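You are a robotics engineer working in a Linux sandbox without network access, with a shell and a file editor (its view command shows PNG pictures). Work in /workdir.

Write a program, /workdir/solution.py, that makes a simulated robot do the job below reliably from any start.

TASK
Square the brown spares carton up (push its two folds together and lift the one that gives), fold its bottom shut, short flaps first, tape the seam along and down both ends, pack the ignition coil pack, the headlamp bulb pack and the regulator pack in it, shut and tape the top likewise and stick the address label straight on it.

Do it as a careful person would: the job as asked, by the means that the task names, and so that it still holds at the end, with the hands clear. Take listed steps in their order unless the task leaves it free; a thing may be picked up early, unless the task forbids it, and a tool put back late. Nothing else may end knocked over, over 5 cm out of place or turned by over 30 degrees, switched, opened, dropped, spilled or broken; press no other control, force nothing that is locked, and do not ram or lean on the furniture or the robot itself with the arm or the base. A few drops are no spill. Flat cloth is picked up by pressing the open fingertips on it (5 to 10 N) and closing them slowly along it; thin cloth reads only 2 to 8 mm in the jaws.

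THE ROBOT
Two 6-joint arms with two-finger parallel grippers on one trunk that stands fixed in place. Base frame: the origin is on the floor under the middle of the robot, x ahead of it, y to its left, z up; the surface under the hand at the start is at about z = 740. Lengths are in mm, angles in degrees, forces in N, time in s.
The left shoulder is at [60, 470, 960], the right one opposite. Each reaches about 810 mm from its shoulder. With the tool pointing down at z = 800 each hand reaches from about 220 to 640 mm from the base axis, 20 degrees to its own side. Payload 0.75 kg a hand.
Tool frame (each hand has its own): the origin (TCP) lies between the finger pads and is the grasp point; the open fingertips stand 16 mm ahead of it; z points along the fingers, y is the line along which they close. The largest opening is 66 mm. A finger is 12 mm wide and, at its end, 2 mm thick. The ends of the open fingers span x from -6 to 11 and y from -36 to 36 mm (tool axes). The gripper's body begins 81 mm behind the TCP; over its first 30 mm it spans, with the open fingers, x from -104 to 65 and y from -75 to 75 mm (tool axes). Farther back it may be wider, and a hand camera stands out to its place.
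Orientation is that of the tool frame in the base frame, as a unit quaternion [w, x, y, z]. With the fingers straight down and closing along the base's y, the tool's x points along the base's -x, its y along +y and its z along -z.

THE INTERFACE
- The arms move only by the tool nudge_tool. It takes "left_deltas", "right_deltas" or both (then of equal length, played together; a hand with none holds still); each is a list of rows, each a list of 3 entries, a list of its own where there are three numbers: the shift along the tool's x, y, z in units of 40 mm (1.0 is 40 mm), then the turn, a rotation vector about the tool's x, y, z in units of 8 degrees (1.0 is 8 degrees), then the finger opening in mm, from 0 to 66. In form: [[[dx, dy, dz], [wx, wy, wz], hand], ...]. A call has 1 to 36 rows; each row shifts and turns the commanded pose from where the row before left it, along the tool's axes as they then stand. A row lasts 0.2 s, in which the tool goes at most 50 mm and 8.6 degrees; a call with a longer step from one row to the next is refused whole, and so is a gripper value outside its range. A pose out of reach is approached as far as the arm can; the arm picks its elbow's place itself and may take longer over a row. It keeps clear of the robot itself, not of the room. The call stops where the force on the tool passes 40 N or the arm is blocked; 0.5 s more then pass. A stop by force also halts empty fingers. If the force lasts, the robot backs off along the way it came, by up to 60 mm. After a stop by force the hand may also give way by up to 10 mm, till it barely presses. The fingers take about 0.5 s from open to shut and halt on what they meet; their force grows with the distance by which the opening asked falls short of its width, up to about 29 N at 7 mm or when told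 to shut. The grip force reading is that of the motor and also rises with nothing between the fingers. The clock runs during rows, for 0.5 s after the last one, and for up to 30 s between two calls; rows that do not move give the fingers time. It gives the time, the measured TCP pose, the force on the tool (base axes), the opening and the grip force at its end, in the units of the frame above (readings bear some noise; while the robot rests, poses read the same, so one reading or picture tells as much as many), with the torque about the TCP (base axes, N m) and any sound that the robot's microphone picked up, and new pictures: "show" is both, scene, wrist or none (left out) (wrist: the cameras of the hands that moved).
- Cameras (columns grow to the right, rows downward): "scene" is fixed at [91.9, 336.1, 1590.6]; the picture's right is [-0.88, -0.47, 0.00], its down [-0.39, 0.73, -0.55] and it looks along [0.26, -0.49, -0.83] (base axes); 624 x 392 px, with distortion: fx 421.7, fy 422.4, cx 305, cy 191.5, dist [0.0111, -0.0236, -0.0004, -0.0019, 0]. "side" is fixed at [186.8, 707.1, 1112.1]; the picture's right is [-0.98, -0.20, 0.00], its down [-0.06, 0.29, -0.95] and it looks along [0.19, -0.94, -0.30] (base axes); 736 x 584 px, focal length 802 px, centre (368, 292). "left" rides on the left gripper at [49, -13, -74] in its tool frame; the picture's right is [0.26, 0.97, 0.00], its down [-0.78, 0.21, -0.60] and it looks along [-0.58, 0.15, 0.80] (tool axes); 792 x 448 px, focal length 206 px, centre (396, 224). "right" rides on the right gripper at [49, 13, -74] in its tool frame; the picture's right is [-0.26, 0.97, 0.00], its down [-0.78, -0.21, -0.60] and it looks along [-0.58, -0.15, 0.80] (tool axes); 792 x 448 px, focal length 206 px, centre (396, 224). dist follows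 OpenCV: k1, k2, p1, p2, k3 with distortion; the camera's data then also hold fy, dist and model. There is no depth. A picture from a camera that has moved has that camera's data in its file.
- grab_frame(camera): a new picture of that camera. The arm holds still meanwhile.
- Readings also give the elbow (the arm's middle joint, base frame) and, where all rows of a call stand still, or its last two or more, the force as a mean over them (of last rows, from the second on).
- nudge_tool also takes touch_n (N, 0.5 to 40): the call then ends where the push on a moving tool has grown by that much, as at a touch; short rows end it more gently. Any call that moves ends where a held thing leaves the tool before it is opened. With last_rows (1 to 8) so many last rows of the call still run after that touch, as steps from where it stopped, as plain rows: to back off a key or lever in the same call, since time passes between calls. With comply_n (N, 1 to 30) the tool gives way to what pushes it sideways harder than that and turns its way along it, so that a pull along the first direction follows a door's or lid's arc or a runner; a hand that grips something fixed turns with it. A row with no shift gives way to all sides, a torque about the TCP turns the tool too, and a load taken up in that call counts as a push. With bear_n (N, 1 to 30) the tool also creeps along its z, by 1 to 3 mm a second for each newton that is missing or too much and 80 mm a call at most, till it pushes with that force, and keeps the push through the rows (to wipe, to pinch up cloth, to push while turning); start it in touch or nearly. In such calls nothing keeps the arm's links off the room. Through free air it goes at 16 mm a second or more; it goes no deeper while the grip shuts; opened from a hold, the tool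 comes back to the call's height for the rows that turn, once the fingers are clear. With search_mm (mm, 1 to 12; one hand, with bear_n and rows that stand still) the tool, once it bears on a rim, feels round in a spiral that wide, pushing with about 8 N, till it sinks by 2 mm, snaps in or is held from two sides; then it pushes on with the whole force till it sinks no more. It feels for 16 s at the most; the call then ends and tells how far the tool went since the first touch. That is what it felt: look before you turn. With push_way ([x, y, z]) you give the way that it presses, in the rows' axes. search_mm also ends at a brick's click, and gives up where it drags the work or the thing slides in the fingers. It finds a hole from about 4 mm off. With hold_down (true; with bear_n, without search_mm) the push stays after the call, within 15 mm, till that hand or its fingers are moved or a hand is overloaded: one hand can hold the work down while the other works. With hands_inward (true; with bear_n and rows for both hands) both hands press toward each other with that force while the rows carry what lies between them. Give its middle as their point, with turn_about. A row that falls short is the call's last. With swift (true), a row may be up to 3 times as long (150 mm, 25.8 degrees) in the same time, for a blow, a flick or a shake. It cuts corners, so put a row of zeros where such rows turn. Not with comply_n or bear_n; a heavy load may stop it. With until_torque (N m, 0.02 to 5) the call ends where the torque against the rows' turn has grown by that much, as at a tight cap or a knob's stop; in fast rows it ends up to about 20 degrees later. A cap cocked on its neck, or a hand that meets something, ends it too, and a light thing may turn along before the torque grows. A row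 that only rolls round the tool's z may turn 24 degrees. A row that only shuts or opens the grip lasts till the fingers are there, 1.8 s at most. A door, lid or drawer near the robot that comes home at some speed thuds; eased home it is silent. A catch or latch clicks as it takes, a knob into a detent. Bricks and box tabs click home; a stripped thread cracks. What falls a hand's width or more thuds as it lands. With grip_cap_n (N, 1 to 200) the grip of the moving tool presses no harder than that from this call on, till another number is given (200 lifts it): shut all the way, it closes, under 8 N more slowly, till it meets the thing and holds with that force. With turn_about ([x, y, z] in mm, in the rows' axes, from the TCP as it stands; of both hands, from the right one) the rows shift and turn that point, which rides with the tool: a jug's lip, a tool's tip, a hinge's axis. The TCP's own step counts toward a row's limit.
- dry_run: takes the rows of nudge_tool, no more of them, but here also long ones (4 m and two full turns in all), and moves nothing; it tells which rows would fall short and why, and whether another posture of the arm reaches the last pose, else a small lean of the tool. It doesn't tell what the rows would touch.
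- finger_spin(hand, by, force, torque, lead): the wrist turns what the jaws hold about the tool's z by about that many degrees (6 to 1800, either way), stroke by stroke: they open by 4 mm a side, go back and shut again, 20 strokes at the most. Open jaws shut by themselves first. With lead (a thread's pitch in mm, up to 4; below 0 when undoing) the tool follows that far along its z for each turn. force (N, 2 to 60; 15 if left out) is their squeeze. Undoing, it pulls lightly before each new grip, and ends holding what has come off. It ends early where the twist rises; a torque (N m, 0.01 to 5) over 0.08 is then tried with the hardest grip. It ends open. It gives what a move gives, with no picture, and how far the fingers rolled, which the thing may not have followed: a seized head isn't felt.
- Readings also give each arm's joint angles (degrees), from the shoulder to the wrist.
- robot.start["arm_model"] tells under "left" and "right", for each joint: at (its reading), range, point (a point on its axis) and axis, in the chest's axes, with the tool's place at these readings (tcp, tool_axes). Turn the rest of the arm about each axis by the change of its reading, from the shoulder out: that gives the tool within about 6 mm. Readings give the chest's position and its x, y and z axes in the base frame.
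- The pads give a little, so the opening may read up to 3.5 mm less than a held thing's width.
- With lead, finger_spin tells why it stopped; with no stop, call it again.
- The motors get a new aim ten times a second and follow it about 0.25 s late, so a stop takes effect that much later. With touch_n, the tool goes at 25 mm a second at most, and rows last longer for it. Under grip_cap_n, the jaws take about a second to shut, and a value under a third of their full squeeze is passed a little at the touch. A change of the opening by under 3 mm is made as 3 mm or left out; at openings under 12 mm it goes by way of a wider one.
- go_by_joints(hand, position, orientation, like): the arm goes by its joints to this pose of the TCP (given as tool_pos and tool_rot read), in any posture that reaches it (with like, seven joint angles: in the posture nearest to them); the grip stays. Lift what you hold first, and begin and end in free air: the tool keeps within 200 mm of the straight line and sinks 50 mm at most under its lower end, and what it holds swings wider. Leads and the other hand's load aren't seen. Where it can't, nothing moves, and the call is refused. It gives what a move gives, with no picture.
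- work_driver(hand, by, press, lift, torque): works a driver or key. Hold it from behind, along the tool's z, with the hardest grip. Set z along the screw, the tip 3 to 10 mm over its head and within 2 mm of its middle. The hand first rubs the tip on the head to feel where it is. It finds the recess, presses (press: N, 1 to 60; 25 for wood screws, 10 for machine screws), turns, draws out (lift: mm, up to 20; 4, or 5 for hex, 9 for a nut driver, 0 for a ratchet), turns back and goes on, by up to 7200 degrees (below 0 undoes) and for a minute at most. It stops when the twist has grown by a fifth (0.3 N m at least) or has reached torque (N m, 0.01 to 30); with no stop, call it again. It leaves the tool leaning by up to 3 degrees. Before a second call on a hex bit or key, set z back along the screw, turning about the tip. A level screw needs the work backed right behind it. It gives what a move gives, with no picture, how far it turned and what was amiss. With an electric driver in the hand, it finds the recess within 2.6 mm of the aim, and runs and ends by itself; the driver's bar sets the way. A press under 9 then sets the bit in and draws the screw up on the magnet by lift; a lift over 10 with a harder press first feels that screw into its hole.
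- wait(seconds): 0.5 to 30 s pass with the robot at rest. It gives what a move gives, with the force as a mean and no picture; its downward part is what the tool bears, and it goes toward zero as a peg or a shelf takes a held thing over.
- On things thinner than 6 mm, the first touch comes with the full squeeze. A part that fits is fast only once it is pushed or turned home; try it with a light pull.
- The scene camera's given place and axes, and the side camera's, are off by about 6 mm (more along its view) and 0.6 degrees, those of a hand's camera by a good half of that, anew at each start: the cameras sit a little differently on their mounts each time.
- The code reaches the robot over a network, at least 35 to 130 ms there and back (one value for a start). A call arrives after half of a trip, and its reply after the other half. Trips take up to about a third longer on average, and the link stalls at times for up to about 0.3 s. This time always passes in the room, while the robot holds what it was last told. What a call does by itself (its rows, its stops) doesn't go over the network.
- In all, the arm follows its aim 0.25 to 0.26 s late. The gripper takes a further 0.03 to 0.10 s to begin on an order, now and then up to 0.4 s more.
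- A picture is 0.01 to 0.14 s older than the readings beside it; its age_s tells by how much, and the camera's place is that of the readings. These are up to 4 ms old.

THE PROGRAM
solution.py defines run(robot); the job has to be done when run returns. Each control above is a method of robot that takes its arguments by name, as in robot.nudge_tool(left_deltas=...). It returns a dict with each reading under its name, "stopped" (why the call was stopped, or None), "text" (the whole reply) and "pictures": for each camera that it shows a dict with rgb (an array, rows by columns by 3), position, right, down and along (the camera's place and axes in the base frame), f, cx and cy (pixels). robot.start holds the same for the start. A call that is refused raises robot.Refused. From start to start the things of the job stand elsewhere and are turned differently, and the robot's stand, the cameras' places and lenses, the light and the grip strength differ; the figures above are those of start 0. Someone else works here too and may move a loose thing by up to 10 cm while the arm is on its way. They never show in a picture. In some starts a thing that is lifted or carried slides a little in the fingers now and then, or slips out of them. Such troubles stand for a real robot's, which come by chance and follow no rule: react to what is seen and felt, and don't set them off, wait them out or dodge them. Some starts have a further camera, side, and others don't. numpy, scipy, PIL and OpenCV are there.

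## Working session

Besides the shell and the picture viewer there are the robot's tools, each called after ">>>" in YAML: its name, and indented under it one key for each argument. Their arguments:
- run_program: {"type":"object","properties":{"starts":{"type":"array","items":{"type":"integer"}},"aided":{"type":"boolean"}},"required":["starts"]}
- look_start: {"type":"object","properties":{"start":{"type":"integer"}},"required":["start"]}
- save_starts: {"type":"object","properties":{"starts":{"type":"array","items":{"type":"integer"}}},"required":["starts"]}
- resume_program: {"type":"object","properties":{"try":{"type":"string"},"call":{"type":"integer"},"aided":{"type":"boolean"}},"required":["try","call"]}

Start 0 reads:
t: 0.0
left_tool_pos: [381.6, 170.0, 983.8]
left_tool_rot: [-0.008, 0.001, 1.0, 0.008]
left_force: [-0.4, 0.2, 0.0]
left_wrist_torque: [-0.01, 0.01, 0.01]
left_finger_gap: 66.0
left_grasp_force: 0.0
left_joint angles: [43.0, 17.6, 0.0, 80.9, 0.0, 82.8, 42.8]
left_elbow: [167.8, 369.2, 1227.9]
right_tool_pos: [320.6, -148.6, 1045.6]
right_tool_rot: [-0.007, -0.003, 1.0, -0.007]
right_force: [1.4, -0.2, 1.0]
right_wrist_torque: [-0.01, 0.04, 0.01]
right_finger_gap: 66.0
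right_grasp_force: 0.0
right_joint angles: [50.9, 11.4, 0.0, 78.1, 0.1, 91.6, 50.6]
right_elbow: [134.0, -378.9, 1242.0]
chest position: [0.2, 0.0, 960.0]
chest axes: [[1.0, 0.0, 0.0], [0.0, 1.0, 0.0], [0.0, 0.0, 1.0]]
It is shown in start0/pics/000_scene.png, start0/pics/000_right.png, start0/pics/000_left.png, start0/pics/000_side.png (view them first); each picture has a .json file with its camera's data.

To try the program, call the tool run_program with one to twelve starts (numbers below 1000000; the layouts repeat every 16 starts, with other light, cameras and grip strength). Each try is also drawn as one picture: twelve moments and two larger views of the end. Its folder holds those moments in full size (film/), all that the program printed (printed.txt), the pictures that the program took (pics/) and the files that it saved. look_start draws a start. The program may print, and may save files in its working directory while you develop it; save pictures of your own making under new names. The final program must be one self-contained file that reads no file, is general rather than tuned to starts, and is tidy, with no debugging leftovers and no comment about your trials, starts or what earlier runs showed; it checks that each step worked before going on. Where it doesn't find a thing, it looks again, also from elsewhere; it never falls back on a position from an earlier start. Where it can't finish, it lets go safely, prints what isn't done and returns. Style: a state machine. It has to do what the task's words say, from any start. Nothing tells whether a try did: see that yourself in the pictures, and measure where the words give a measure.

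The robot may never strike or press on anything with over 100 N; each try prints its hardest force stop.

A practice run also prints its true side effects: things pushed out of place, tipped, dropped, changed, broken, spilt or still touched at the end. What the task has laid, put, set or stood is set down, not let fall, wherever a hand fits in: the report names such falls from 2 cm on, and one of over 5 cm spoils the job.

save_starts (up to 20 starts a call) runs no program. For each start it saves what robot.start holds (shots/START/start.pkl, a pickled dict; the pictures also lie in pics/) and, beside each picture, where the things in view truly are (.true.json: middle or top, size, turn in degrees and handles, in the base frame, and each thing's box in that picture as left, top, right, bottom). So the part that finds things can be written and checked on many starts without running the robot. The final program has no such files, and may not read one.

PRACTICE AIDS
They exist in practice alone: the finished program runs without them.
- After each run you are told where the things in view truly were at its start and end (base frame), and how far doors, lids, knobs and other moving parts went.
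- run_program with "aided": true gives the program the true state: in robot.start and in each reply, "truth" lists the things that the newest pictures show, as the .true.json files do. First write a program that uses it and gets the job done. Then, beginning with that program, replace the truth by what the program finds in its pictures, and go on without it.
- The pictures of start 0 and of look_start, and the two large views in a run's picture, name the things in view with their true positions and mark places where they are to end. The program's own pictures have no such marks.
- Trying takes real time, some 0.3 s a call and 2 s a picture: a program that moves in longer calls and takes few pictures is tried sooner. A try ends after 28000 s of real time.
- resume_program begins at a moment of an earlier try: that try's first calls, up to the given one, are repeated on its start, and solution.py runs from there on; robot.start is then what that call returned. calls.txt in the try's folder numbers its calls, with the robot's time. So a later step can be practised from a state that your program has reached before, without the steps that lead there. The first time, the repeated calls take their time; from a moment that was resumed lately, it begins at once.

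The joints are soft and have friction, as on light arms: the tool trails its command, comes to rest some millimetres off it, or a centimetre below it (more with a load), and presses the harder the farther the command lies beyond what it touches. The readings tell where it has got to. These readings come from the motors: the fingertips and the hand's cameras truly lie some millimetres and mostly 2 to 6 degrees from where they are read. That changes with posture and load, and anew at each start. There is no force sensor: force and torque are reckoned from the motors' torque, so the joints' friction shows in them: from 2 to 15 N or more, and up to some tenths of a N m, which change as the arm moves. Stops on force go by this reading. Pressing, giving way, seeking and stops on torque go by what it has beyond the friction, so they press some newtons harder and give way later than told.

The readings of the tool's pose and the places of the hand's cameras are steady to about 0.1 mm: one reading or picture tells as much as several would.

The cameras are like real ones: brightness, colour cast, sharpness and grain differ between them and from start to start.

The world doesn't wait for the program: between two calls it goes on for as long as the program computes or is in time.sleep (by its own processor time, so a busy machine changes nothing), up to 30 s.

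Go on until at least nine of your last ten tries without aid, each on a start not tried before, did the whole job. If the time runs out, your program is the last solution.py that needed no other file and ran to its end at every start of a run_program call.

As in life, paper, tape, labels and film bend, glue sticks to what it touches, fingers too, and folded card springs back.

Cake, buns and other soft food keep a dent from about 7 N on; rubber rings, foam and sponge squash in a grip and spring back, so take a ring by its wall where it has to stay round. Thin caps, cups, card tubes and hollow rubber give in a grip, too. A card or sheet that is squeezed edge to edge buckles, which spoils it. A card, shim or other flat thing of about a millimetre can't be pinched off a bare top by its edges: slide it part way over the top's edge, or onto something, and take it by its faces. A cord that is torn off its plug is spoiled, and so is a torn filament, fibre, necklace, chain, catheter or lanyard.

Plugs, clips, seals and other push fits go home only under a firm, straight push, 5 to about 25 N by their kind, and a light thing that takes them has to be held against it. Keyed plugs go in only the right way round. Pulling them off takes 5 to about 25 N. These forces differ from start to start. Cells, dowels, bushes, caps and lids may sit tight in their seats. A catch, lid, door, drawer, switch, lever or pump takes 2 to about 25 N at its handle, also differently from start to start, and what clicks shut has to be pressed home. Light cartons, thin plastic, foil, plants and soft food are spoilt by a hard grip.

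```bash
cd /workdir; ls -laR . | head -60; cat start0/pics/*.json; nproc; free -g; python3 -V
```

```text
.:
total 16
drwxr-xr-x  4 agent agent 4096 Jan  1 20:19 .
drwxr-xr-x 22 root  root  4096 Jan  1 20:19 ..
drwxr-xr-x  2 agent agent 4096 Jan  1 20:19 pics
drwxr-xr-x  3 agent agent 4096 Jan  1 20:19 start0

./pics:
total 8
drwxr-xr-x 2 agent agent 4096 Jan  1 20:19 .
drwxr-xr-x 4 agent agent 4096 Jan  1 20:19 ..

./start0:
total 12
drwxr-xr-x 3 agent agent 4096 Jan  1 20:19 .
drwxr-xr-x 4 agent agent 4096 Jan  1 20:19 ..
drwxr-xr-x 2 agent agent 4096 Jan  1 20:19 pics

./start0/pics:
total 2096
drwxr-xr-x 2 agent agent   4096 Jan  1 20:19 .
drwxr-xr-x 3 agent agent   4096 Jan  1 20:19 ..
-rw-r--r-- 1 agent agent    195 Jan  1  1970 000_left.json
-rw-r--r-- 1 agent agent 578866 Jan  1  1970 000_left.png
-rw-r--r-- 1 agent agent    196 Jan  1  1970 000_right.json
-rw-r--r-- 1 agent agent 547311 Jan  1  1970 000_right.png
-rw-r--r-- 1 agent agent    275 Jan  1  1970 000_scene.json
-rw-r--r-- 1 agent agent 362102 Jan  1  1970 000_scene.png
-rw-r--r-- 1 agent agent    196 Jan  1  1970 000_side.json
-rw-r--r-- 1 agent agent 623737 Jan  1  1970 000_side.png
{"position": [334.1, 156.0, 1057.3], "right": [-0.2517, 0.9676, 0.0196], "down": [0.785, 0.1923, 0.5888], "along": [0.5659, 0.1636, -0.8081], "f": 206.5, "cx": 396.0, "cy": 224.0, "age_s": 0.076}{"position": [272.2, -135.2, 1121.6], "right": [0.2531, 0.9674, -0.015], "down": [0.7833, -0.1958, 0.59], "along": [0.5678, -0.1611, -0.8072], "f": 206.5, "cx": 396.0, "cy": 224.0, "age_s": 0.086}{"position": [91.9, 336.1, 1590.6], "right": [-0.8821, -0.4711, 0.0], "down": [-0.3921, 0.7341, -0.5544], "along": [0.2612, -0.489, -0.8323], "f": 421.7, "cx": 305.0, "cy": 191.5, "fy": 422.4, "dist": [0.0111, -0.0236, -0.0004, -0.0019,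 0], "model": "radial", "age_s": 0.076}{"position": [186.8, 707.1, 1112.1], "right": [-0.9799, -0.1995, 0.0], "down": [-0.0597, 0.2934, -0.9541], "along": [0.1903, -0.935, -0.2994], "f": 802.3, "cx": 368.0, "cy": 292.0, "age_s": 0.096}2
               total        used        free      shared  buff/cache   available
Mem:               3           0           3           0           0           3
Swap:              0           0           0
Python 3.13.15
```

View /workdir/start0/pics/000_scene.png

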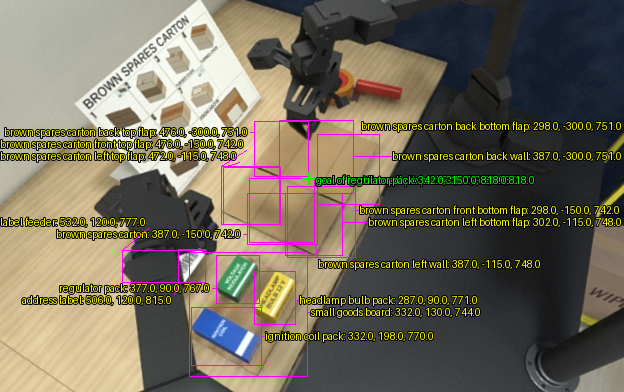

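View /workdir/start0/pics/000_right.png

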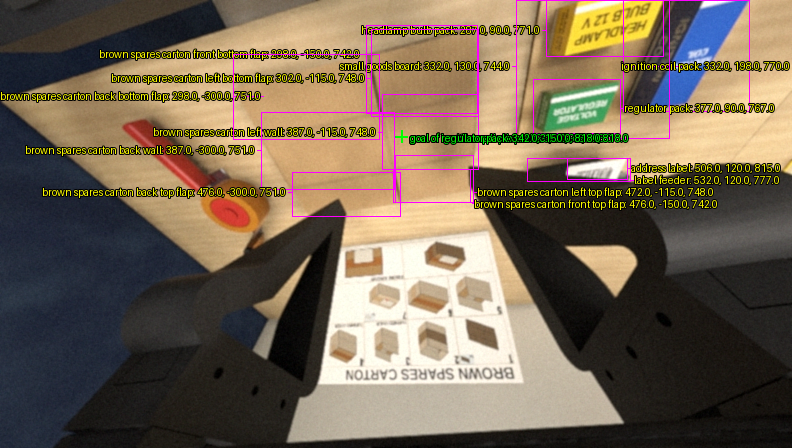

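View /workdir/start0/pics/000_left.png

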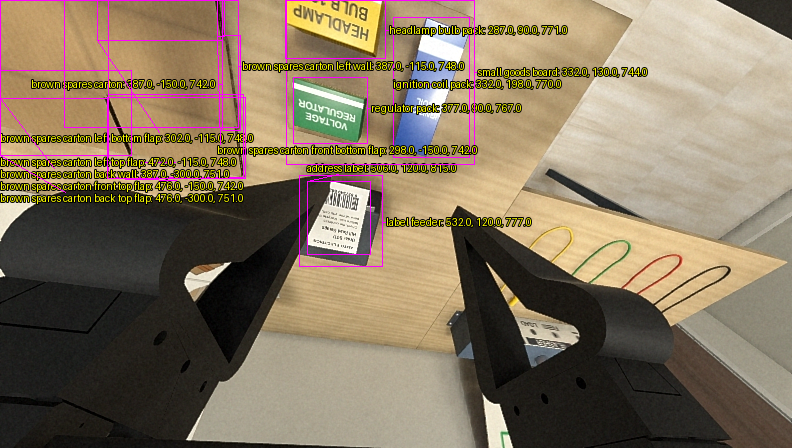

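View /workdir/start0/pics/000_side.png

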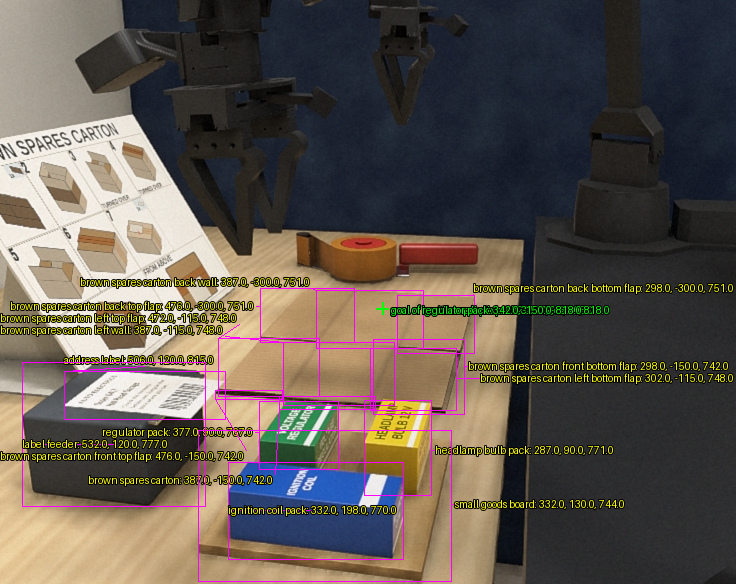

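>>> save_starts:
  starts: [0,1,2,3,4,5,6,7,8,9,10,11,12,13,14,15]

```text
shots/0: start.pkl, pics/000_scene.true.json, pics/000_right.true.json, pics/000_left.true.json, pics/000_side.true.json
shots/1: start.pkl, pics/000_scene.true.json, pics/000_right.true.json, pics/000_left.true.json, pics/000_side.true.json
shots/2: start.pkl, pics/000_scene.true.json, pics/000_right.true.json, pics/000_left.true.json, pics/000_side.true.json
shots/3: start.pkl, pics/000_scene.true.json, pics/000_right.true.json, pics/000_left.true.json, pics/000_side.true.json
shots/4: start.pkl, pics/000_scene.true.json, pics/000_right.true.json, pics/000_left.true.json, pics/000_side.true.json
shots/5: start.pkl, pics/000_scene.true.json, pics/000_right.true.json, pics/000_left.true.json, pics/000_side.true.json
shots/6: start.pkl, pics/000_scene.true.json, pics/000_right.true.json, pics/000_left.true.json, pics/000_side.true.json
shots/7: start.pkl, pics/000_scene.true.json, pics/000_right.true.json, pics/000_left.true.json, pics/000_side.true.json
shots/8: start.pkl, pics/000_scene.true.json, pics/000_right.true.json, pics/000_left.true.json, pics/000_side.true.json
shots/9: start.pkl, pics/000_scene.true.json, pics/000_right.true.json, pics/000_left.true.json, pics/000_side.true.json
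shots/10: start.pkl, pics/000_scene.true.json, pics/000_right.true.json, pics/000_left.true.json, pics/000_side.true.json
shots/11: start.pkl, pics/000_scene.true.json, pics/000_right.true.json, pics/000_left.true.json, pics/000_side.true.json
shots/12: start.pkl, pics/000_scene.true.json, pics/000_right.true.json, pics/000_left.true.json, pics/000_side.true.json
shots/13: start.pkl, pics/000_scene.true.json, pics/000_right.true.json, pics/000_left.true.json, pics/000_side.true.json
shots/14: start.pkl, pics/000_scene.true.json, pics/000_right.true.json, pics/000_left.true.json, pics/000_side.true.json
shots/15: start.pkl, pics/000_scene.true.json, pics/000_right.true.json, pics/000_left.true.json, pics/000_side.true.json
```

```bash
cd /workdir; ls -la shots/0 shots/0/pics; cat shots/0/pics/000_scene.true.json; echo; python3 -c "
import pickle
d=pickle.load(open('shots/0/start.pkl','rb'))
for k,v in d.items():
    if k=='pictures':
        for c,p in v.items(): print(c,{a:(b if a!='rgb' else b.shape) for a,b in p.items()})
    else: print(k,v)
"; pip list 2>/dev/null
```

```text
shots/0:
total 4072
drwxr-xr-x  3 agent agent    4096 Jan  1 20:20 .
drwxr-xr-x 18 agent agent    4096 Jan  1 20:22 ..
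drwxr-xr-x  2 agent agent    4096 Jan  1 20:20 pics
-rw-r--r--  1 agent agent 4157329 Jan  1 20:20 start.pkl

shots/0/pics:
total 2108
drwxr-xr-x 2 agent agent   4096 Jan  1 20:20 .
drwxr-xr-x 3 agent agent   4096 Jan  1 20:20 ..
-rw-r--r-- 1 agent agent    195 Jan  1  1970 000_left.json
-rw-r--r-- 1 agent agent 588258 Jan  1  1970 000_left.png
-rw-r--r-- 1 agent agent   3334 Jan  1  1970 000_left.true.json
-rw-r--r-- 1 agent agent    196 Jan  1  1970 000_right.json
-rw-r--r-- 1 agent agent 552154 Jan  1  1970 000_right.png
-rw-r--r-- 1 agent agent   3350 Jan  1  1970 000_right.true.json
-rw-r--r-- 1 agent agent    275 Jan  1  1970 000_scene.json
-rw-r--r-- 1 agent agent 343251 Jan  1  1970 000_scene.png
-rw-r--r-- 1 agent agent   3391 Jan  1  1970 000_scene.true.json
-rw-r--r-- 1 agent agent    196 Jan  1  1970 000_side.json
-rw-r--r-- 1 agent agent 630752 Jan  1  1970 000_side.png
-rw-r--r-- 1 agent agent   3389 Jan  1  1970 000_side.true.json
{"time_s": 0.0, "things": [{"name": "brown spares carton", "centre": [387.0, -150.0, 742.0], "size": [220.0, 101.0, 4.0], "yaw": -90.0, "tilt": 0, "foot_top_z": [740.0, 743.0], "box": [247, 193, 317, 244]}, {"name": "ignition coil pack", "centre": [332.0, 198.0, 770.0], "size": [45.0, 125.0, 42.0], "yaw": -90.0, "tilt": 0, "foot_top_z": [749.0, 791.0], "box": [191, 307, 261, 365]}, {"name": "brown spares carton inside", "top": [342.0, -150.0, 818.0], "size": [208.0, 138.0], "yaw": -90.0}, {"name": "headlamp bulb pack", "centre": [287.0, 90.0, 771.0], "size": [85.0, 45.0, 45.0], "yaw": -90.0, "tilt": 0, "foot_top_z": [749.0, 794.0], "box": [254, 271, 295, 324]}, {"name": "regulator pack", "centre": [377.0, 90.0, 767.0], "size": [80.0, 50.0, 36.0], "yaw": -90.0, "tilt": 0, "foot_top_z": [749.0, 785.0], "box": [216, 255, 259, 303]},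 {"name": "address label", "centre": [506.0, 120.0, 815.0], "size": [76.0, 114.0, 0.0], "yaw": -90.0, "tilt": 0, "foot_top_z": [814.0, 816.0], "box": [178, 249, 205, 282]}, {"name": "small goods board", "centre": [332.0, 130.0, 744.0], "size": [200.0, 170.0, 9.0], "yaw": -90.0, "tilt": 0, "foot_top_z": [740.0, 749.0], "box": [189, 252, 307, 376]}, {"name": "label feeder", "centre": [532.0, 120.0, 777.0], "size": [120.0, 118.0, 75.0], "yaw": -90.0, "tilt": 0, "foot_top_z": [740.0, 815.0], "box": [122, 250, 205, 282]}, {"name": "brown spares carton left bottom flap", "centre": [302.0, -115.0, 748.0], "handles": [[272.0, -139.0, 749.0]], "moves": "turns", "axis": [0.0, -1.0, 0.03], "pivot": [340.0, -115.0, 748.0], "now": 0.0, "shut_open": [90.0, 0.0], "box": [285, 193, 342, 255]}, {"name": "brown spares carton front bottom flap", "centre": [298.0, -150.0, 742.0], "handles": [[268.0, -114.0, 742.0]], "moves": "turns", "axis": [0.0, 1.0, 0.0], "pivot": [336.0, -150.0, 742.0], "now": 0.0, "shut_open": [90.0, 0.0], "box": [287, 186, 355, 257]}, {"name": "brown spares carton left wall", "centre": [387.0, -115.0, 748.0], "moves": "turns", "axis": [-1.0, 0.0, 0.0], "pivot": [387.0, -190.0, 749.0], "now": 2.0, "shut_open": [90.0, 0.0], "box": [249, 178, 314, 242]}, {"name": "brown spares carton left top flap", "centre": [472.0, -115.0, 748.0], "handles": [[502.0, -115.0, 748.0]], "moves": "turns", "axis": [0.0, 1.0, -0.03], "pivot": [434.0, -115.0, 748.0], "now": 0.0, "shut_open": [90.0, 0.0], "box": [223, 167, 280, 224]}, {"name": "brown spares carton back bottom flap", "centre": [298.0, -300.0, 751.0], "handles": [[268.0, -336.0, 751.0]], "moves": "turns", "axis": [0.0, -1.0, 0.0], "pivot": [336.0, -300.0, 751.0], "now": 0.0, "shut_open": [90.0, 0.0], "box": [317, 134, 379, 204]},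 {"name": "brown spares carton back wall", "centre": [387.0, -300.0, 751.0], "moves": "turns", "axis": [-1.0, 0.0, 0.0], "pivot": [387.0, -410.0, 749.0], "now": 178.0, "shut_open": [90.0, 0.0], "box": [279, 120, 353, 193]}, {"name": "brown spares carton front top flap", "centre": [476.0, -150.0, 742.0], "handles": [[506.0, -150.0, 742.0]], "moves": "turns", "axis": [0.0, -1.0, 0.0], "pivot": [438.0, -150.0, 742.0], "now": 0.0, "shut_open": [90.0, 0.0], "box": [221, 166, 279, 224]}, {"name": "brown spares carton back top flap", "centre": [476.0, -300.0, 751.0], "handles": [[506.0, -300.0, 751.0]], "moves": "turns", "axis": [0.0, 1.0, 0.0], "pivot": [438.0, -300.0, 751.0], "now": 0.0, "shut_open": [90.0, 0.0], "box": [254, 121, 308, 176]}]}
stopped None
text t: 0.0
left_tool_pos: [381.6, 170.0, 983.8]
left_tool_rot: [-0.008, 0.001, 1.0, 0.008]
left_force: [-0.4, 0.2, 0.0]
left_wrist_torque: [-0.01, 0.01, 0.01]
left_finger_gap: 66.0
left_grasp_force: 0.0
left_joint angles: [43.0, 17.6, 0.0, 80.9, 0.0, 82.8, 42.8]
left_elbow: [167.8, 369.2, 1227.9]
right_tool_pos: [320.6, -148.6, 1045.6]
right_tool_rot: [-0.007, -0.003, 1.0, -0.007]
right_force: [1.4, -0.2, 1.0]
right_wrist_torque: [-0.01, 0.04, 0.01]
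right_finger_gap: 66.0
right_grasp_force: 0.0
right_joint angles: [50.9, 11.4, 0.0, 78.1, 0.1, 91.6, 50.6]
right_elbow: [134.0, -378.9, 1242.0]
chest position: [0.2, 0.0, 960.0]
chest axes: [[1.0, 0.0, 0.0], [0.0, 1.0, 0.0], [0.0, 0.0, 1.0]]
t 0.0
left_tool_pos [381.6, 170.0, 983.8]
left_tool_rot [-0.008, 0.001, 1.0, 0.008]
left_force [-0.4, 0.2, 0.0]
left_wrist_torque [-0.01, 0.01, 0.01]
left_finger_gap 66.0
left_grasp_force 0.0
left_joint angles [43.0, 17.6, 0.0, 80.9, 0.0, 82.8, 42.8]
left_elbow [167.8, 369.2, 1227.9]
right_tool_pos [320.6, -148.6, 1045.6]
right_tool_rot [-0.007, -0.003, 1.0, -0.007]
right_force [1.4, -0.2, 1.0]
right_wrist_torque [-0.01, 0.04, 0.01]
right_finger_gap 66.0
right_grasp_force 0.0
right_joint angles [50.9, 11.4, 0.0, 78.1, 0.1, 91.6, 50.6]
right_elbow [134.0, -378.9, 1242.0]
chest position [0.2, 0.0, 960.0]
chest axes [[1.0, 0.0, 0.0], [0.0, 1.0, 0.0], [0.0, 0.0, 1.0]]
scene {'position': array([  91.9,  336.1, 1590.6]), 'right': array([-0.8821, -0.4711,  0.    ]), 'down': array([-0.3921,  0.7341, -0.5544]), 'along': array([ 0.2612, -0.489 , -0.8323]), 'f': 421.7, 'cx': 305.0, 'cy': 191.5, 'fy': 422.4, 'dist': array([ 0.0111, -0.0236, -0.0004, -0.0019,  0.    ]), 'model': 'radial', 'age_s': 0.076, 'rgb': (392, 624, 3)}
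right {'position': array([ 272.2, -135.2, 1121.6]), 'right': array([ 0.2531,  0.9674, -0.015 ]), 'down': array([ 0.7833, -0.1958,  0.59  ]), 'along': array([ 0.5678, -0.1611, -0.8072]), 'f': 206.5, 'cx': 396.0, 'cy': 224.0, 'age_s': 0.086, 'rgb': (448, 792, 3)}
left {'position': array([ 334.1,  156. , 1057.3]), 'right': array([-0.2517,  0.9676,  0.0196]), 'down': array([0.785 , 0.1923, 0.5888]), 'along': array([ 0.5659,  0.1636, -0.8081]), 'f': 206.5, 'cx': 396.0, 'cy': 224.0, 'age_s': 0.076, 'rgb': (448, 792, 3)}
side {'position': array([ 186.8,  707.1, 1112.1]), 'right': array([-0.9799, -0.1995,  0.    ]), 'down': array([-0.0597,  0.2934, -0.9541]), 'along': array([ 0.1903, -0.935 , -0.2994]), 'f': 802.3, 'cx': 368.0, 'cy': 292.0, 'age_s': 0.096, 'rgb': (584, 736, 3)}
arm_model {'left': {'at': [43.02, 17.62, 0.0, 80.91, 0.03, 82.77, 42.85], 'range': [[-175.0, 175.0], [-104.0, 70.0], [0.0, 0.0], [2.0, 178.0], [-175.0, 175.0], [-105.0, 126.0], [-175.0, 175.0]], 'point': [[60.0, 470.0, -48.0], [60.0, 470.0, 0.0], [60.0, 470.0, 0.0], [167.9, 369.3, 267.9], [312.5, 234.4, 238.2], [384.8, 166.9, 223.4], [383.0, 168.5, 118.7]], 'axis': [[0.0, 0.0, -1.0], [0.6823, 0.7311, 0.0], [0.0, 0.0, 0.0], [0.6823, 0.7311, 0.0], [-0.723, 0.6747, 0.1484], [0.6822, 0.7312, -0.0005], [0.017, -0.0152, 0.9997]], 'slides': [False, False, False, False, False, False, False], 'tcp': [381.5, 169.9, 23.7], 'tool_axes': [[-0.9999, 0.0021, 0.0162], [0.0023, 0.9999, 0.0151], [-0.0162, 0.0152, -0.9998]]}, 'right': {'at': [50.91, 11.36, 0.0, 78.13, 0.14, 91.64, 50.57], 'range': [[-175.0, 175.0], [-104.0, 70.0], [0.0, 0.0], [2.0, 178.0], [-175.0, 175.0], [-105.0, 126.0], [-175.0, 175.0]], 'point': [[60.0, -470.0, -48.1], [60.0, -470.0, 0.0], [60.0, -470.0, 0.0], [134.1, -378.8, 282.4], [260.2, -223.6, 284.2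], [323.2, -146.0, 285.1], [321.8, -147.4, 180.4]], 'axis': [[0.0, 0.0, 1.0], [-0.7761, 0.6306, 0.0], [0.0, 0.0, 0.0], [-0.7761, 0.6306, 0.0], [0.6305, 0.7761, 0.009], [-0.7761, 0.6305, 0.0024], [-0.0142, -0.0137, -0.9998]], 'slides': [False, False, False, False, False, False, False], 'tcp': [320.5, -148.7, 85.4], 'tool_axes': [[-0.9999, -0.005, 0.0135], [-0.0052, 0.9999, -0.0136], [-0.0134, -0.0137, -0.9998]]}}
```

```bash
cd /workdir; cat > tools_show.py <<'E'
import json,pickle,sys,glob
for s in range(16):
    d=pickle.load(open(f'shots/{s}/start.pkl','rb'))
    print('==',s,list(d['pictures']),d['left_tool_pos'],d['right_tool_pos'],d['chest position'],d['pictures']['scene']['position'], d['pictures']['scene']['f'])
    seen={}
    for f in sorted(glob.glob(f'shots/{s}/pics/*.true.json')):
        for t in json.load(open(f))['things']: seen[t['name']]=t
    for n,t in seen.items():
        if 'flap' in n or 'wall' in n: continue
        print('  ',n,t.get('centre',t.get('top')),t.get('size'),t.get('yaw'))
E
python3 tools_show.py; python3 -c "
import cv2,numpy,scipy;print(cv2.__version__,numpy.__version__,scipy.__version__)"; python3 -c "import matplotlib"; which gcc g++
```

```text
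== 0 ['scene', 'right', 'left', 'side'] [381.6, 170.0, 983.8] [320.6, -148.6, 1045.6] [0.2, 0.0, 960.0] [  91.9  336.1 1590.6] 421.7
   brown spares carton [387.0, -150.0, 742.0] [220.0, 101.0, 4.0] -90.0
   ignition coil pack [332.0, 198.0, 770.0] [45.0, 125.0, 42.0] -90.0
   brown spares carton inside [342.0, -150.0, 818.0] [208.0, 138.0] -90.0
   headlamp bulb pack [287.0, 90.0, 771.0] [85.0, 45.0, 45.0] -90.0
   regulator pack [377.0, 90.0, 767.0] [80.0, 50.0, 36.0] -90.0
   address label [506.0, 120.0, 815.0] [76.0, 114.0, 0.0] -90.0
   small goods board [332.0, 130.0, 744.0] [200.0, 170.0, 9.0] -90.0
   label feeder [532.0, 120.0, 777.0] [120.0, 118.0, 75.0] -90.0
== 1 ['scene', 'right', 'left', 'side'] [329.6, 129.7, 1047.2] [330.1, -124.7, 1014.5] [0.1, -0.0, 960.0] [ 221.1  662.3 1354.4] 471.6
   brown spares carton [440.0, -147.0, 742.0] [220.0, 101.0, 4.0] -103.0
   ignition coil pack [372.0, 278.0, 770.0] [45.0, 125.0, 42.0] -84.0
   brown spares carton inside [397.0, -137.0, 818.0] [208.0, 138.0] -103.0
   headlamp bulb pack [339.0, 166.0, 771.0] [85.0, 45.0, 45.0] -84.0
   regulator pack [429.0, 176.0, 767.0] [80.0, 50.0, 36.0] -84.0
   address label [546.0, 183.0, 815.0] [76.0, 114.0, 0.0] -94.0
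   small goods board [379.0, 210.0, 744.0] [200.0, 170.0, 9.0] -84.0
   label feeder [571.0, 181.0, 777.0] [120.0, 118.0, 75.0] -94.0
== 2 ['scene', 'right', 'left', 'side'] [360.6, 210.6, 1017.7] [330.5, -124.0, 1013.7] [0.1, 0.1, 960.0] [  19.5  447.7 1518.1] 534.7
   brown spares carton [412.0, -101.0, 742.0] [220.0, 101.0, 4.0] -97.0
   ignition coil pack [395.0, 219.0, 770.0] [45.0, 125.0, 42.0] -92.0
   brown spares carton inside [367.0, -96.0, 818.0] [208.0, 138.0] -97.0
   headlamp bulb pack [345.0, 113.0, 771.0] [85.0, 45.0, 45.0] -92.0
   regulator pack [435.0, 109.0, 767.0] [80.0, 50.0, 36.0] -92.0
   address label [591.0, 197.0, 815.0] [76.0, 114.0, 0.0] -118.0
   small goods board [392.0, 151.0, 744.0] [200.0, 170.0, 9.0] -92.0
   label feeder [614.0, 185.0, 777.0] [120.0, 118.0, 75.0] -118.0
== 3 ['scene', 'right', 'left', 'side'] [322.3, 146.6, 1035.6] [390.2, -210.8, 1017.0] [0.2, -0.0, 960.1] [ 483.4  576.7 1449.2] 448.7
   brown spares carton [432.0, -141.0, 742.0] [220.0, 101.0, 4.0] -85.0
   ignition coil pack [382.0, 248.0, 770.0] [45.0, 125.0, 42.0] -90.0
   brown spares carton inside [388.0, -145.0, 818.0] [208.0, 138.0] -85.0
   headlamp bulb pack [337.0, 140.0, 771.0] [85.0, 45.0, 45.0] -90.0
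   regulator pack [427.0, 140.0, 767.0] [80.0, 50.0, 36.0] -90.0
   address label [590.0, 170.0, 815.0] [76.0, 114.0, 0.0] -83.0
   small goods board [382.0, 180.0, 744.0] [200.0, 170.0, 9.0] -90.0
   label feeder [616.0, 173.0, 777.0] [120.0, 118.0, 75.0] -83.0
== 4 ['scene', 'right', 'left', 'side'] [376.7, 303.3, 1068.0] [278.4, -74.5, 1051.3] [-0.1, -0.1, 960.2] [ -66.9  587.5 1891.5] 534.7
   brown spares carton [420.0, -65.0, 742.0] [220.0, 101.0, 4.0] -81.0
   ignition coil pack [370.0, 322.0, 770.0] [45.0, 125.0, 42.0] -104.0
   brown spares carton inside [376.0, -72.0, 818.0] [208.0, 138.0] -81.0
   headlamp bulb pack [300.0, 229.0, 771.0] [85.0, 45.0, 45.0] -104.0
   regulator pack [387.0, 207.0, 767.0] [80.0, 50.0, 36.0] -104.0
   address label [534.0, 213.0, 815.0] [76.0, 114.0, 0.0] -111.0
   small goods board [353.0, 256.0, 744.0] [200.0, 170.0, 9.0] -104.0
   label feeder [558.0, 204.0, 777.0] [120.0, 118.0, 75.0] -111.0
== 5 ['scene', 'right', 'left', 'side'] [323.5, 143.4, 1041.5] [323.3, -142.6, 997.0] [0.1, -0.1, 960.0] [ 879.6  403.4 1517.3] 480.5
   brown spares carton [457.0, -121.0, 742.0] [220.0, 101.0, 4.0] -85.0
   ignition coil pack [398.0, 261.0, 770.0] [45.0, 125.0, 42.0] -96.0
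   brown spares carton inside [413.0, -125.0, 818.0] [208.0, 138.0] -85.0
   headlamp bulb pack [342.0, 158.0, 771.0] [85.0, 45.0, 45.0] -96.0
   regulator pack [431.0, 149.0, 767.0] [80.0, 50.0, 36.0] -96.0
   address label [582.0, 211.0, 815.0] [76.0, 114.0, 0.0] -98.0
   small goods board [391.0, 193.0, 744.0] [200.0, 170.0, 9.0] -96.0
   label feeder [608.0, 207.0, 777.0] [120.0, 118.0, 75.0] -98.0
== 6 ['scene', 'right', 'left', 'side'] [352.3, 225.5, 1054.0] [329.1, -125.3, 1011.8] [0.1, -0.0, 960.1] [ -15.8  286.3 1577.9] 455.5
   brown spares carton [407.0, -105.0, 742.0] [220.0, 101.0, 4.0] -111.0
   ignition coil pack [332.0, 248.0, 770.0] [45.0, 125.0, 42.0] -90.0
   brown spares carton inside [365.0, -89.0, 818.0] [208.0, 138.0] -111.0
   headlamp bulb pack [287.0, 140.0, 771.0] [85.0, 45.0, 45.0] -90.0
   regulator pack [377.0, 140.0, 767.0] [80.0, 50.0, 36.0] -90.0
   address label [493.0, 209.0, 815.0] [76.0, 114.0, 0.0] -74.0
   small goods board [332.0, 180.0, 744.0] [200.0, 170.0, 9.0] -90.0
   label feeder [518.0, 216.0, 777.0] [120.0, 118.0, 75.0] -74.0
== 7 ['scene', 'right', 'left', 'side'] [326.2, 136.6, 991.6] [320.9, -148.8, 1057.5] [0.1, -0.1, 959.8] [ 771.   568.1 1340. ] 498.0
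   brown spares carton [447.0, -124.0, 742.0] [220.0, 101.0, 4.0] -87.0
   ignition coil pack [340.0, 198.0, 770.0] [45.0, 125.0, 42.0] -8.0
   brown spares carton inside [402.0, -126.0, 818.0] [208.0, 138.0] -87.0
   headlamp bulb pack [441.0, 138.0, 771.0] [85.0, 45.0, 45.0] -8.0
   regulator pack [453.0, 227.0, 767.0] [80.0, 50.0, 36.0] -8.0
   address label [590.0, 185.0, 815.0] [76.0, 114.0, 0.0] -63.0
   small goods board [408.0, 188.0, 744.0] [200.0, 170.0, 9.0] -8.0
   label feeder [613.0, 197.0, 777.0] [120.0, 118.0, 75.0] -63.0
== 8 ['scene', 'right', 'left', 'side'] [340.4, 94.6, 1032.6] [313.2, -165.7, 1052.3] [-0.2, 0.0, 960.1] [-153.   362.2 1482.2] 465.4
   brown spares carton [386.0, -200.0, 742.0] [220.0, 101.0, 4.0] -93.0
   ignition coil pack [346.0, 240.0, 770.0] [45.0, 125.0, 42.0] -97.0
   brown spares carton inside [341.0, -197.0, 818.0] [208.0, 138.0] -93.0
   headlamp bulb pack [288.0, 138.0, 771.0] [85.0, 45.0, 45.0] -97.0
   regulator pack [378.0, 127.0, 767.0] [80.0, 50.0, 36.0] -97.0
   address label [508.0, 98.0, 815.0] [76.0, 114.0, 0.0] -115.0
   small goods board [338.0, 172.0, 744.0] [200.0, 170.0, 9.0] -97.0
   label feeder [531.0, 87.0, 777.0] [120.0, 118.0, 75.0] -115.0
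== 9 ['scene', 'right', 'left', 'side'] [274.4, 92.8, 1059.9] [370.5, -191.9, 977.3] [-0.1, 0.0, 960.0] [ 371.9  562.  1445.2] 441.4
   brown spares carton [488.0, -150.0, 742.0] [220.0, 101.0, 4.0] -80.0
   ignition coil pack [393.0, 215.0, 770.0] [45.0, 125.0, 42.0] -98.0
   brown spares carton inside [444.0, -158.0, 818.0] [208.0, 138.0] -80.0
   headlamp bulb pack [333.0, 115.0, 771.0] [85.0, 45.0, 45.0] -98.0
   regulator pack [422.0, 102.0, 767.0] [80.0, 50.0, 36.0] -98.0
   address label [590.0, 92.0, 815.0] [76.0, 114.0, 0.0] -91.0
   small goods board [383.0, 148.0, 744.0] [200.0, 170.0, 9.0] -98.0
   red tape gun [460.0, -533.0, 769.0] [307.0, 125.0, 58.0] 7.0
== 10 ['scene', 'right', 'left', 'side'] [346.3, 68.1, 999.5] [371.5, -281.0, 992.1] [-0.2, 0.0, 959.9] [ 766.6  310.4 1523. ] 486.3
   brown spares carton [472.0, -208.0, 742.0] [220.0, 101.0, 4.0] -94.0
   ignition coil pack [372.0, 110.0, 770.0] [45.0, 125.0, 42.0] -75.0
   brown spares carton inside [428.0, -205.0, 818.0] [208.0, 138.0] -94.0
   headlamp bulb pack [356.0, -6.0, 771.0] [85.0, 45.0, 45.0] -75.0
   regulator pack [443.0, 17.0, 767.0] [80.0, 50.0, 36.0] -75.0
   address label [567.0, 110.0, 815.0] [76.0, 114.0, 0.0] -80.0
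   small goods board [389.0, 44.0, 744.0] [200.0, 170.0, 9.0] -75.0
   label feeder [593.0, 115.0, 777.0] [120.0, 118.0, 75.0] -80.0
== 11 ['scene', 'right', 'left', 'side'] [340.5, 93.6, 993.9] [305.4, -179.4, 1065.7] [0.1, 0.1, 960.1] [-166.6  404.4 1407.8] 487.3
   brown spares carton [376.0, -180.0, 742.0] [220.0, 101.0, 4.0] -99.0
   ignition coil pack [337.0, 222.0, 770.0] [45.0, 125.0, 42.0] -93.0
   brown spares carton inside [332.0, -173.0, 818.0] [208.0, 138.0] -99.0
   headlamp bulb pack [286.0, 117.0, 771.0] [85.0, 45.0, 45.0] -93.0
   regulator pack [375.0, 112.0, 767.0] [80.0, 50.0, 36.0] -93.0
   address label [533.0, 99.0, 815.0] [76.0, 114.0, 0.0] -84.0
   small goods board [333.0, 154.0, 744.0] [200.0, 170.0, 9.0] -93.0
   label feeder [559.0, 102.0, 777.0] [120.0, 118.0, 75.0] -84.0
== 12 ['scene', 'right', 'left', 'side'] [339.1, 97.7, 991.6] [373.9, -282.8, 1040.8] [-0.0, -0.2, 960.0] [  49.2 -759.1 1331.9] 534.7
   brown spares carton [426.0, -217.0, 742.0] [220.0, 101.0, 4.0] -80.0
   ignition coil pack [378.0, 177.0, 770.0] [45.0, 125.0, 42.0] -87.0
   brown spares carton inside [382.0, -225.0, 818.0] [208.0, 138.0] -80.0
   headlamp bulb pack [340.0, 66.0, 771.0] [85.0, 45.0, 45.0] -87.0
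   regulator pack [430.0, 72.0, 767.0] [80.0, 50.0, 36.0] -87.0
   address label [552.0, 95.0, 815.0] [76.0, 114.0, 0.0] -76.0
   small goods board [382.0, 109.0, 744.0] [200.0, 170.0, 9.0] -87.0
   label feeder [577.0, 101.0, 777.0] [120.0, 118.0, 75.0] -76.0
== 13 ['scene', 'right', 'left', 'side'] [333.1, 119.1, 1006.2] [355.0, -219.9, 1060.5] [0.0, -0.1, 959.9] [  71.   249.4 1570.8] 422.1
   brown spares carton [468.0, -155.0, 742.0] [220.0, 101.0, 4.0] -80.0
   ignition coil pack [391.0, 176.0, 770.0] [45.0, 125.0, 42.0] -100.0
   brown spares carton inside [424.0, -163.0, 818.0] [208.0, 138.0] -80.0
   headlamp bulb pack [328.0, 78.0, 771.0] [85.0, 45.0, 45.0] -100.0
   regulator pack [417.0, 62.0, 767.0] [80.0, 50.0, 36.0] -100.0
   address label [569.0, 112.0, 815.0] [76.0, 114.0, 0.0] -116.0
   small goods board [380.0, 109.0, 744.0] [200.0, 170.0, 9.0] -100.0
   label feeder [593.0, 100.0, 777.0] [120.0, 118.0, 75.0] -116.0
== 14 ['scene', 'right', 'left', 'side'] [313.4, 165.2, 1036.6] [333.7, -112.8, 1011.4] [0.1, -0.1, 960.0] [ -11.3  905.5 1495.8] 534.7
   brown spares carton [458.0, -138.0, 742.0] [220.0, 101.0, 4.0] -85.0
   ignition coil pack [382.0, 248.0, 770.0] [45.0, 125.0, 42.0] -90.0
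   brown spares carton inside [414.0, -142.0, 818.0] [208.0, 138.0] -85.0
   headlamp bulb pack [337.0, 140.0, 771.0] [85.0, 45.0, 45.0] -90.0
   regulator pack [427.0, 140.0, 767.0] [80.0, 50.0, 36.0] -90.0
   address label [571.0, 178.0, 815.0] [76.0, 114.0, 0.0] -110.0
   small goods board [382.0, 180.0, 744.0] [200.0, 170.0, 9.0] -90.0
   label feeder [596.0, 169.0, 777.0] [120.0, 118.0, 75.0] -110.0
== 15 ['scene', 'right', 'left', 'side'] [334.8, 113.4, 984.4] [318.5, -153.4, 1025.1] [-0.1, 0.1, 960.0] [ 701.6  676.3 1347.7] 504.4
   brown spares carton [453.0, -147.0, 742.0] [220.0, 101.0, 4.0] -97.0
   ignition coil pack [428.0, 263.0, 770.0] [45.0, 125.0, 42.0] -115.0
   brown spares carton inside [409.0, -141.0, 818.0] [208.0, 138.0] -97.0
   headlamp bulb pack [341.0, 184.0, 771.0] [85.0, 45.0, 45.0] -115.0
   regulator pack [422.0, 146.0, 767.0] [80.0, 50.0, 36.0] -115.0
   address label [598.0, 151.0, 815.0] [76.0, 114.0, 0.0] -108.0
   small goods board [399.0, 201.0, 744.0] [200.0, 170.0, 9.0] -115.0
   label feeder [622.0, 143.0, 777.0] [120.0, 118.0, 75.0] -108.0
4.12.0 2.3.5 1.16.1Traceback (most recent call last):
  File "<string>", line 1, in <module>
    import matplotlib
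ModuleNotFoundError: No module named 'matplotlib'
which: no gcc in (/usr/local/sbin:/usr/local/bin:/usr/sbin:/usr/bin:/sbin:/bin)
which: no g++ in (/usr/local/sbin:/usr/local/bin:/usr/sbin:/usr/bin:/sbin:/bin)
```

```bash
cd /workdir; mkdir -p v; python3 -c "
import cv2,numpy as np
ims=[cv2.imread(f'shots/{s}/pics/000_scene.png') for s in range(16)]
print([i.shape for i in ims])
for k in range(2):
  rows=[np.hstack([cv2.resize(i,(624,392)) for i in ims[k*8+r*2:k*8+r*2+2]]) for r in range(4)]
  cv2.imwrite(f'v/scenes{k}.png',np.vstack(rows))
"
```

```text
[(392, 624, 3), (392, 624, 3), (392, 624, 3), (392, 624, 3), (392, 624, 3), (392, 624, 3), (392, 624, 3), (392, 624, 3), (392, 624, 3), (392, 624, 3), (392, 624, 3), (392, 624, 3), (392, 624, 3), (392, 624, 3), (392, 624, 3), (392, 624, 3)]
```

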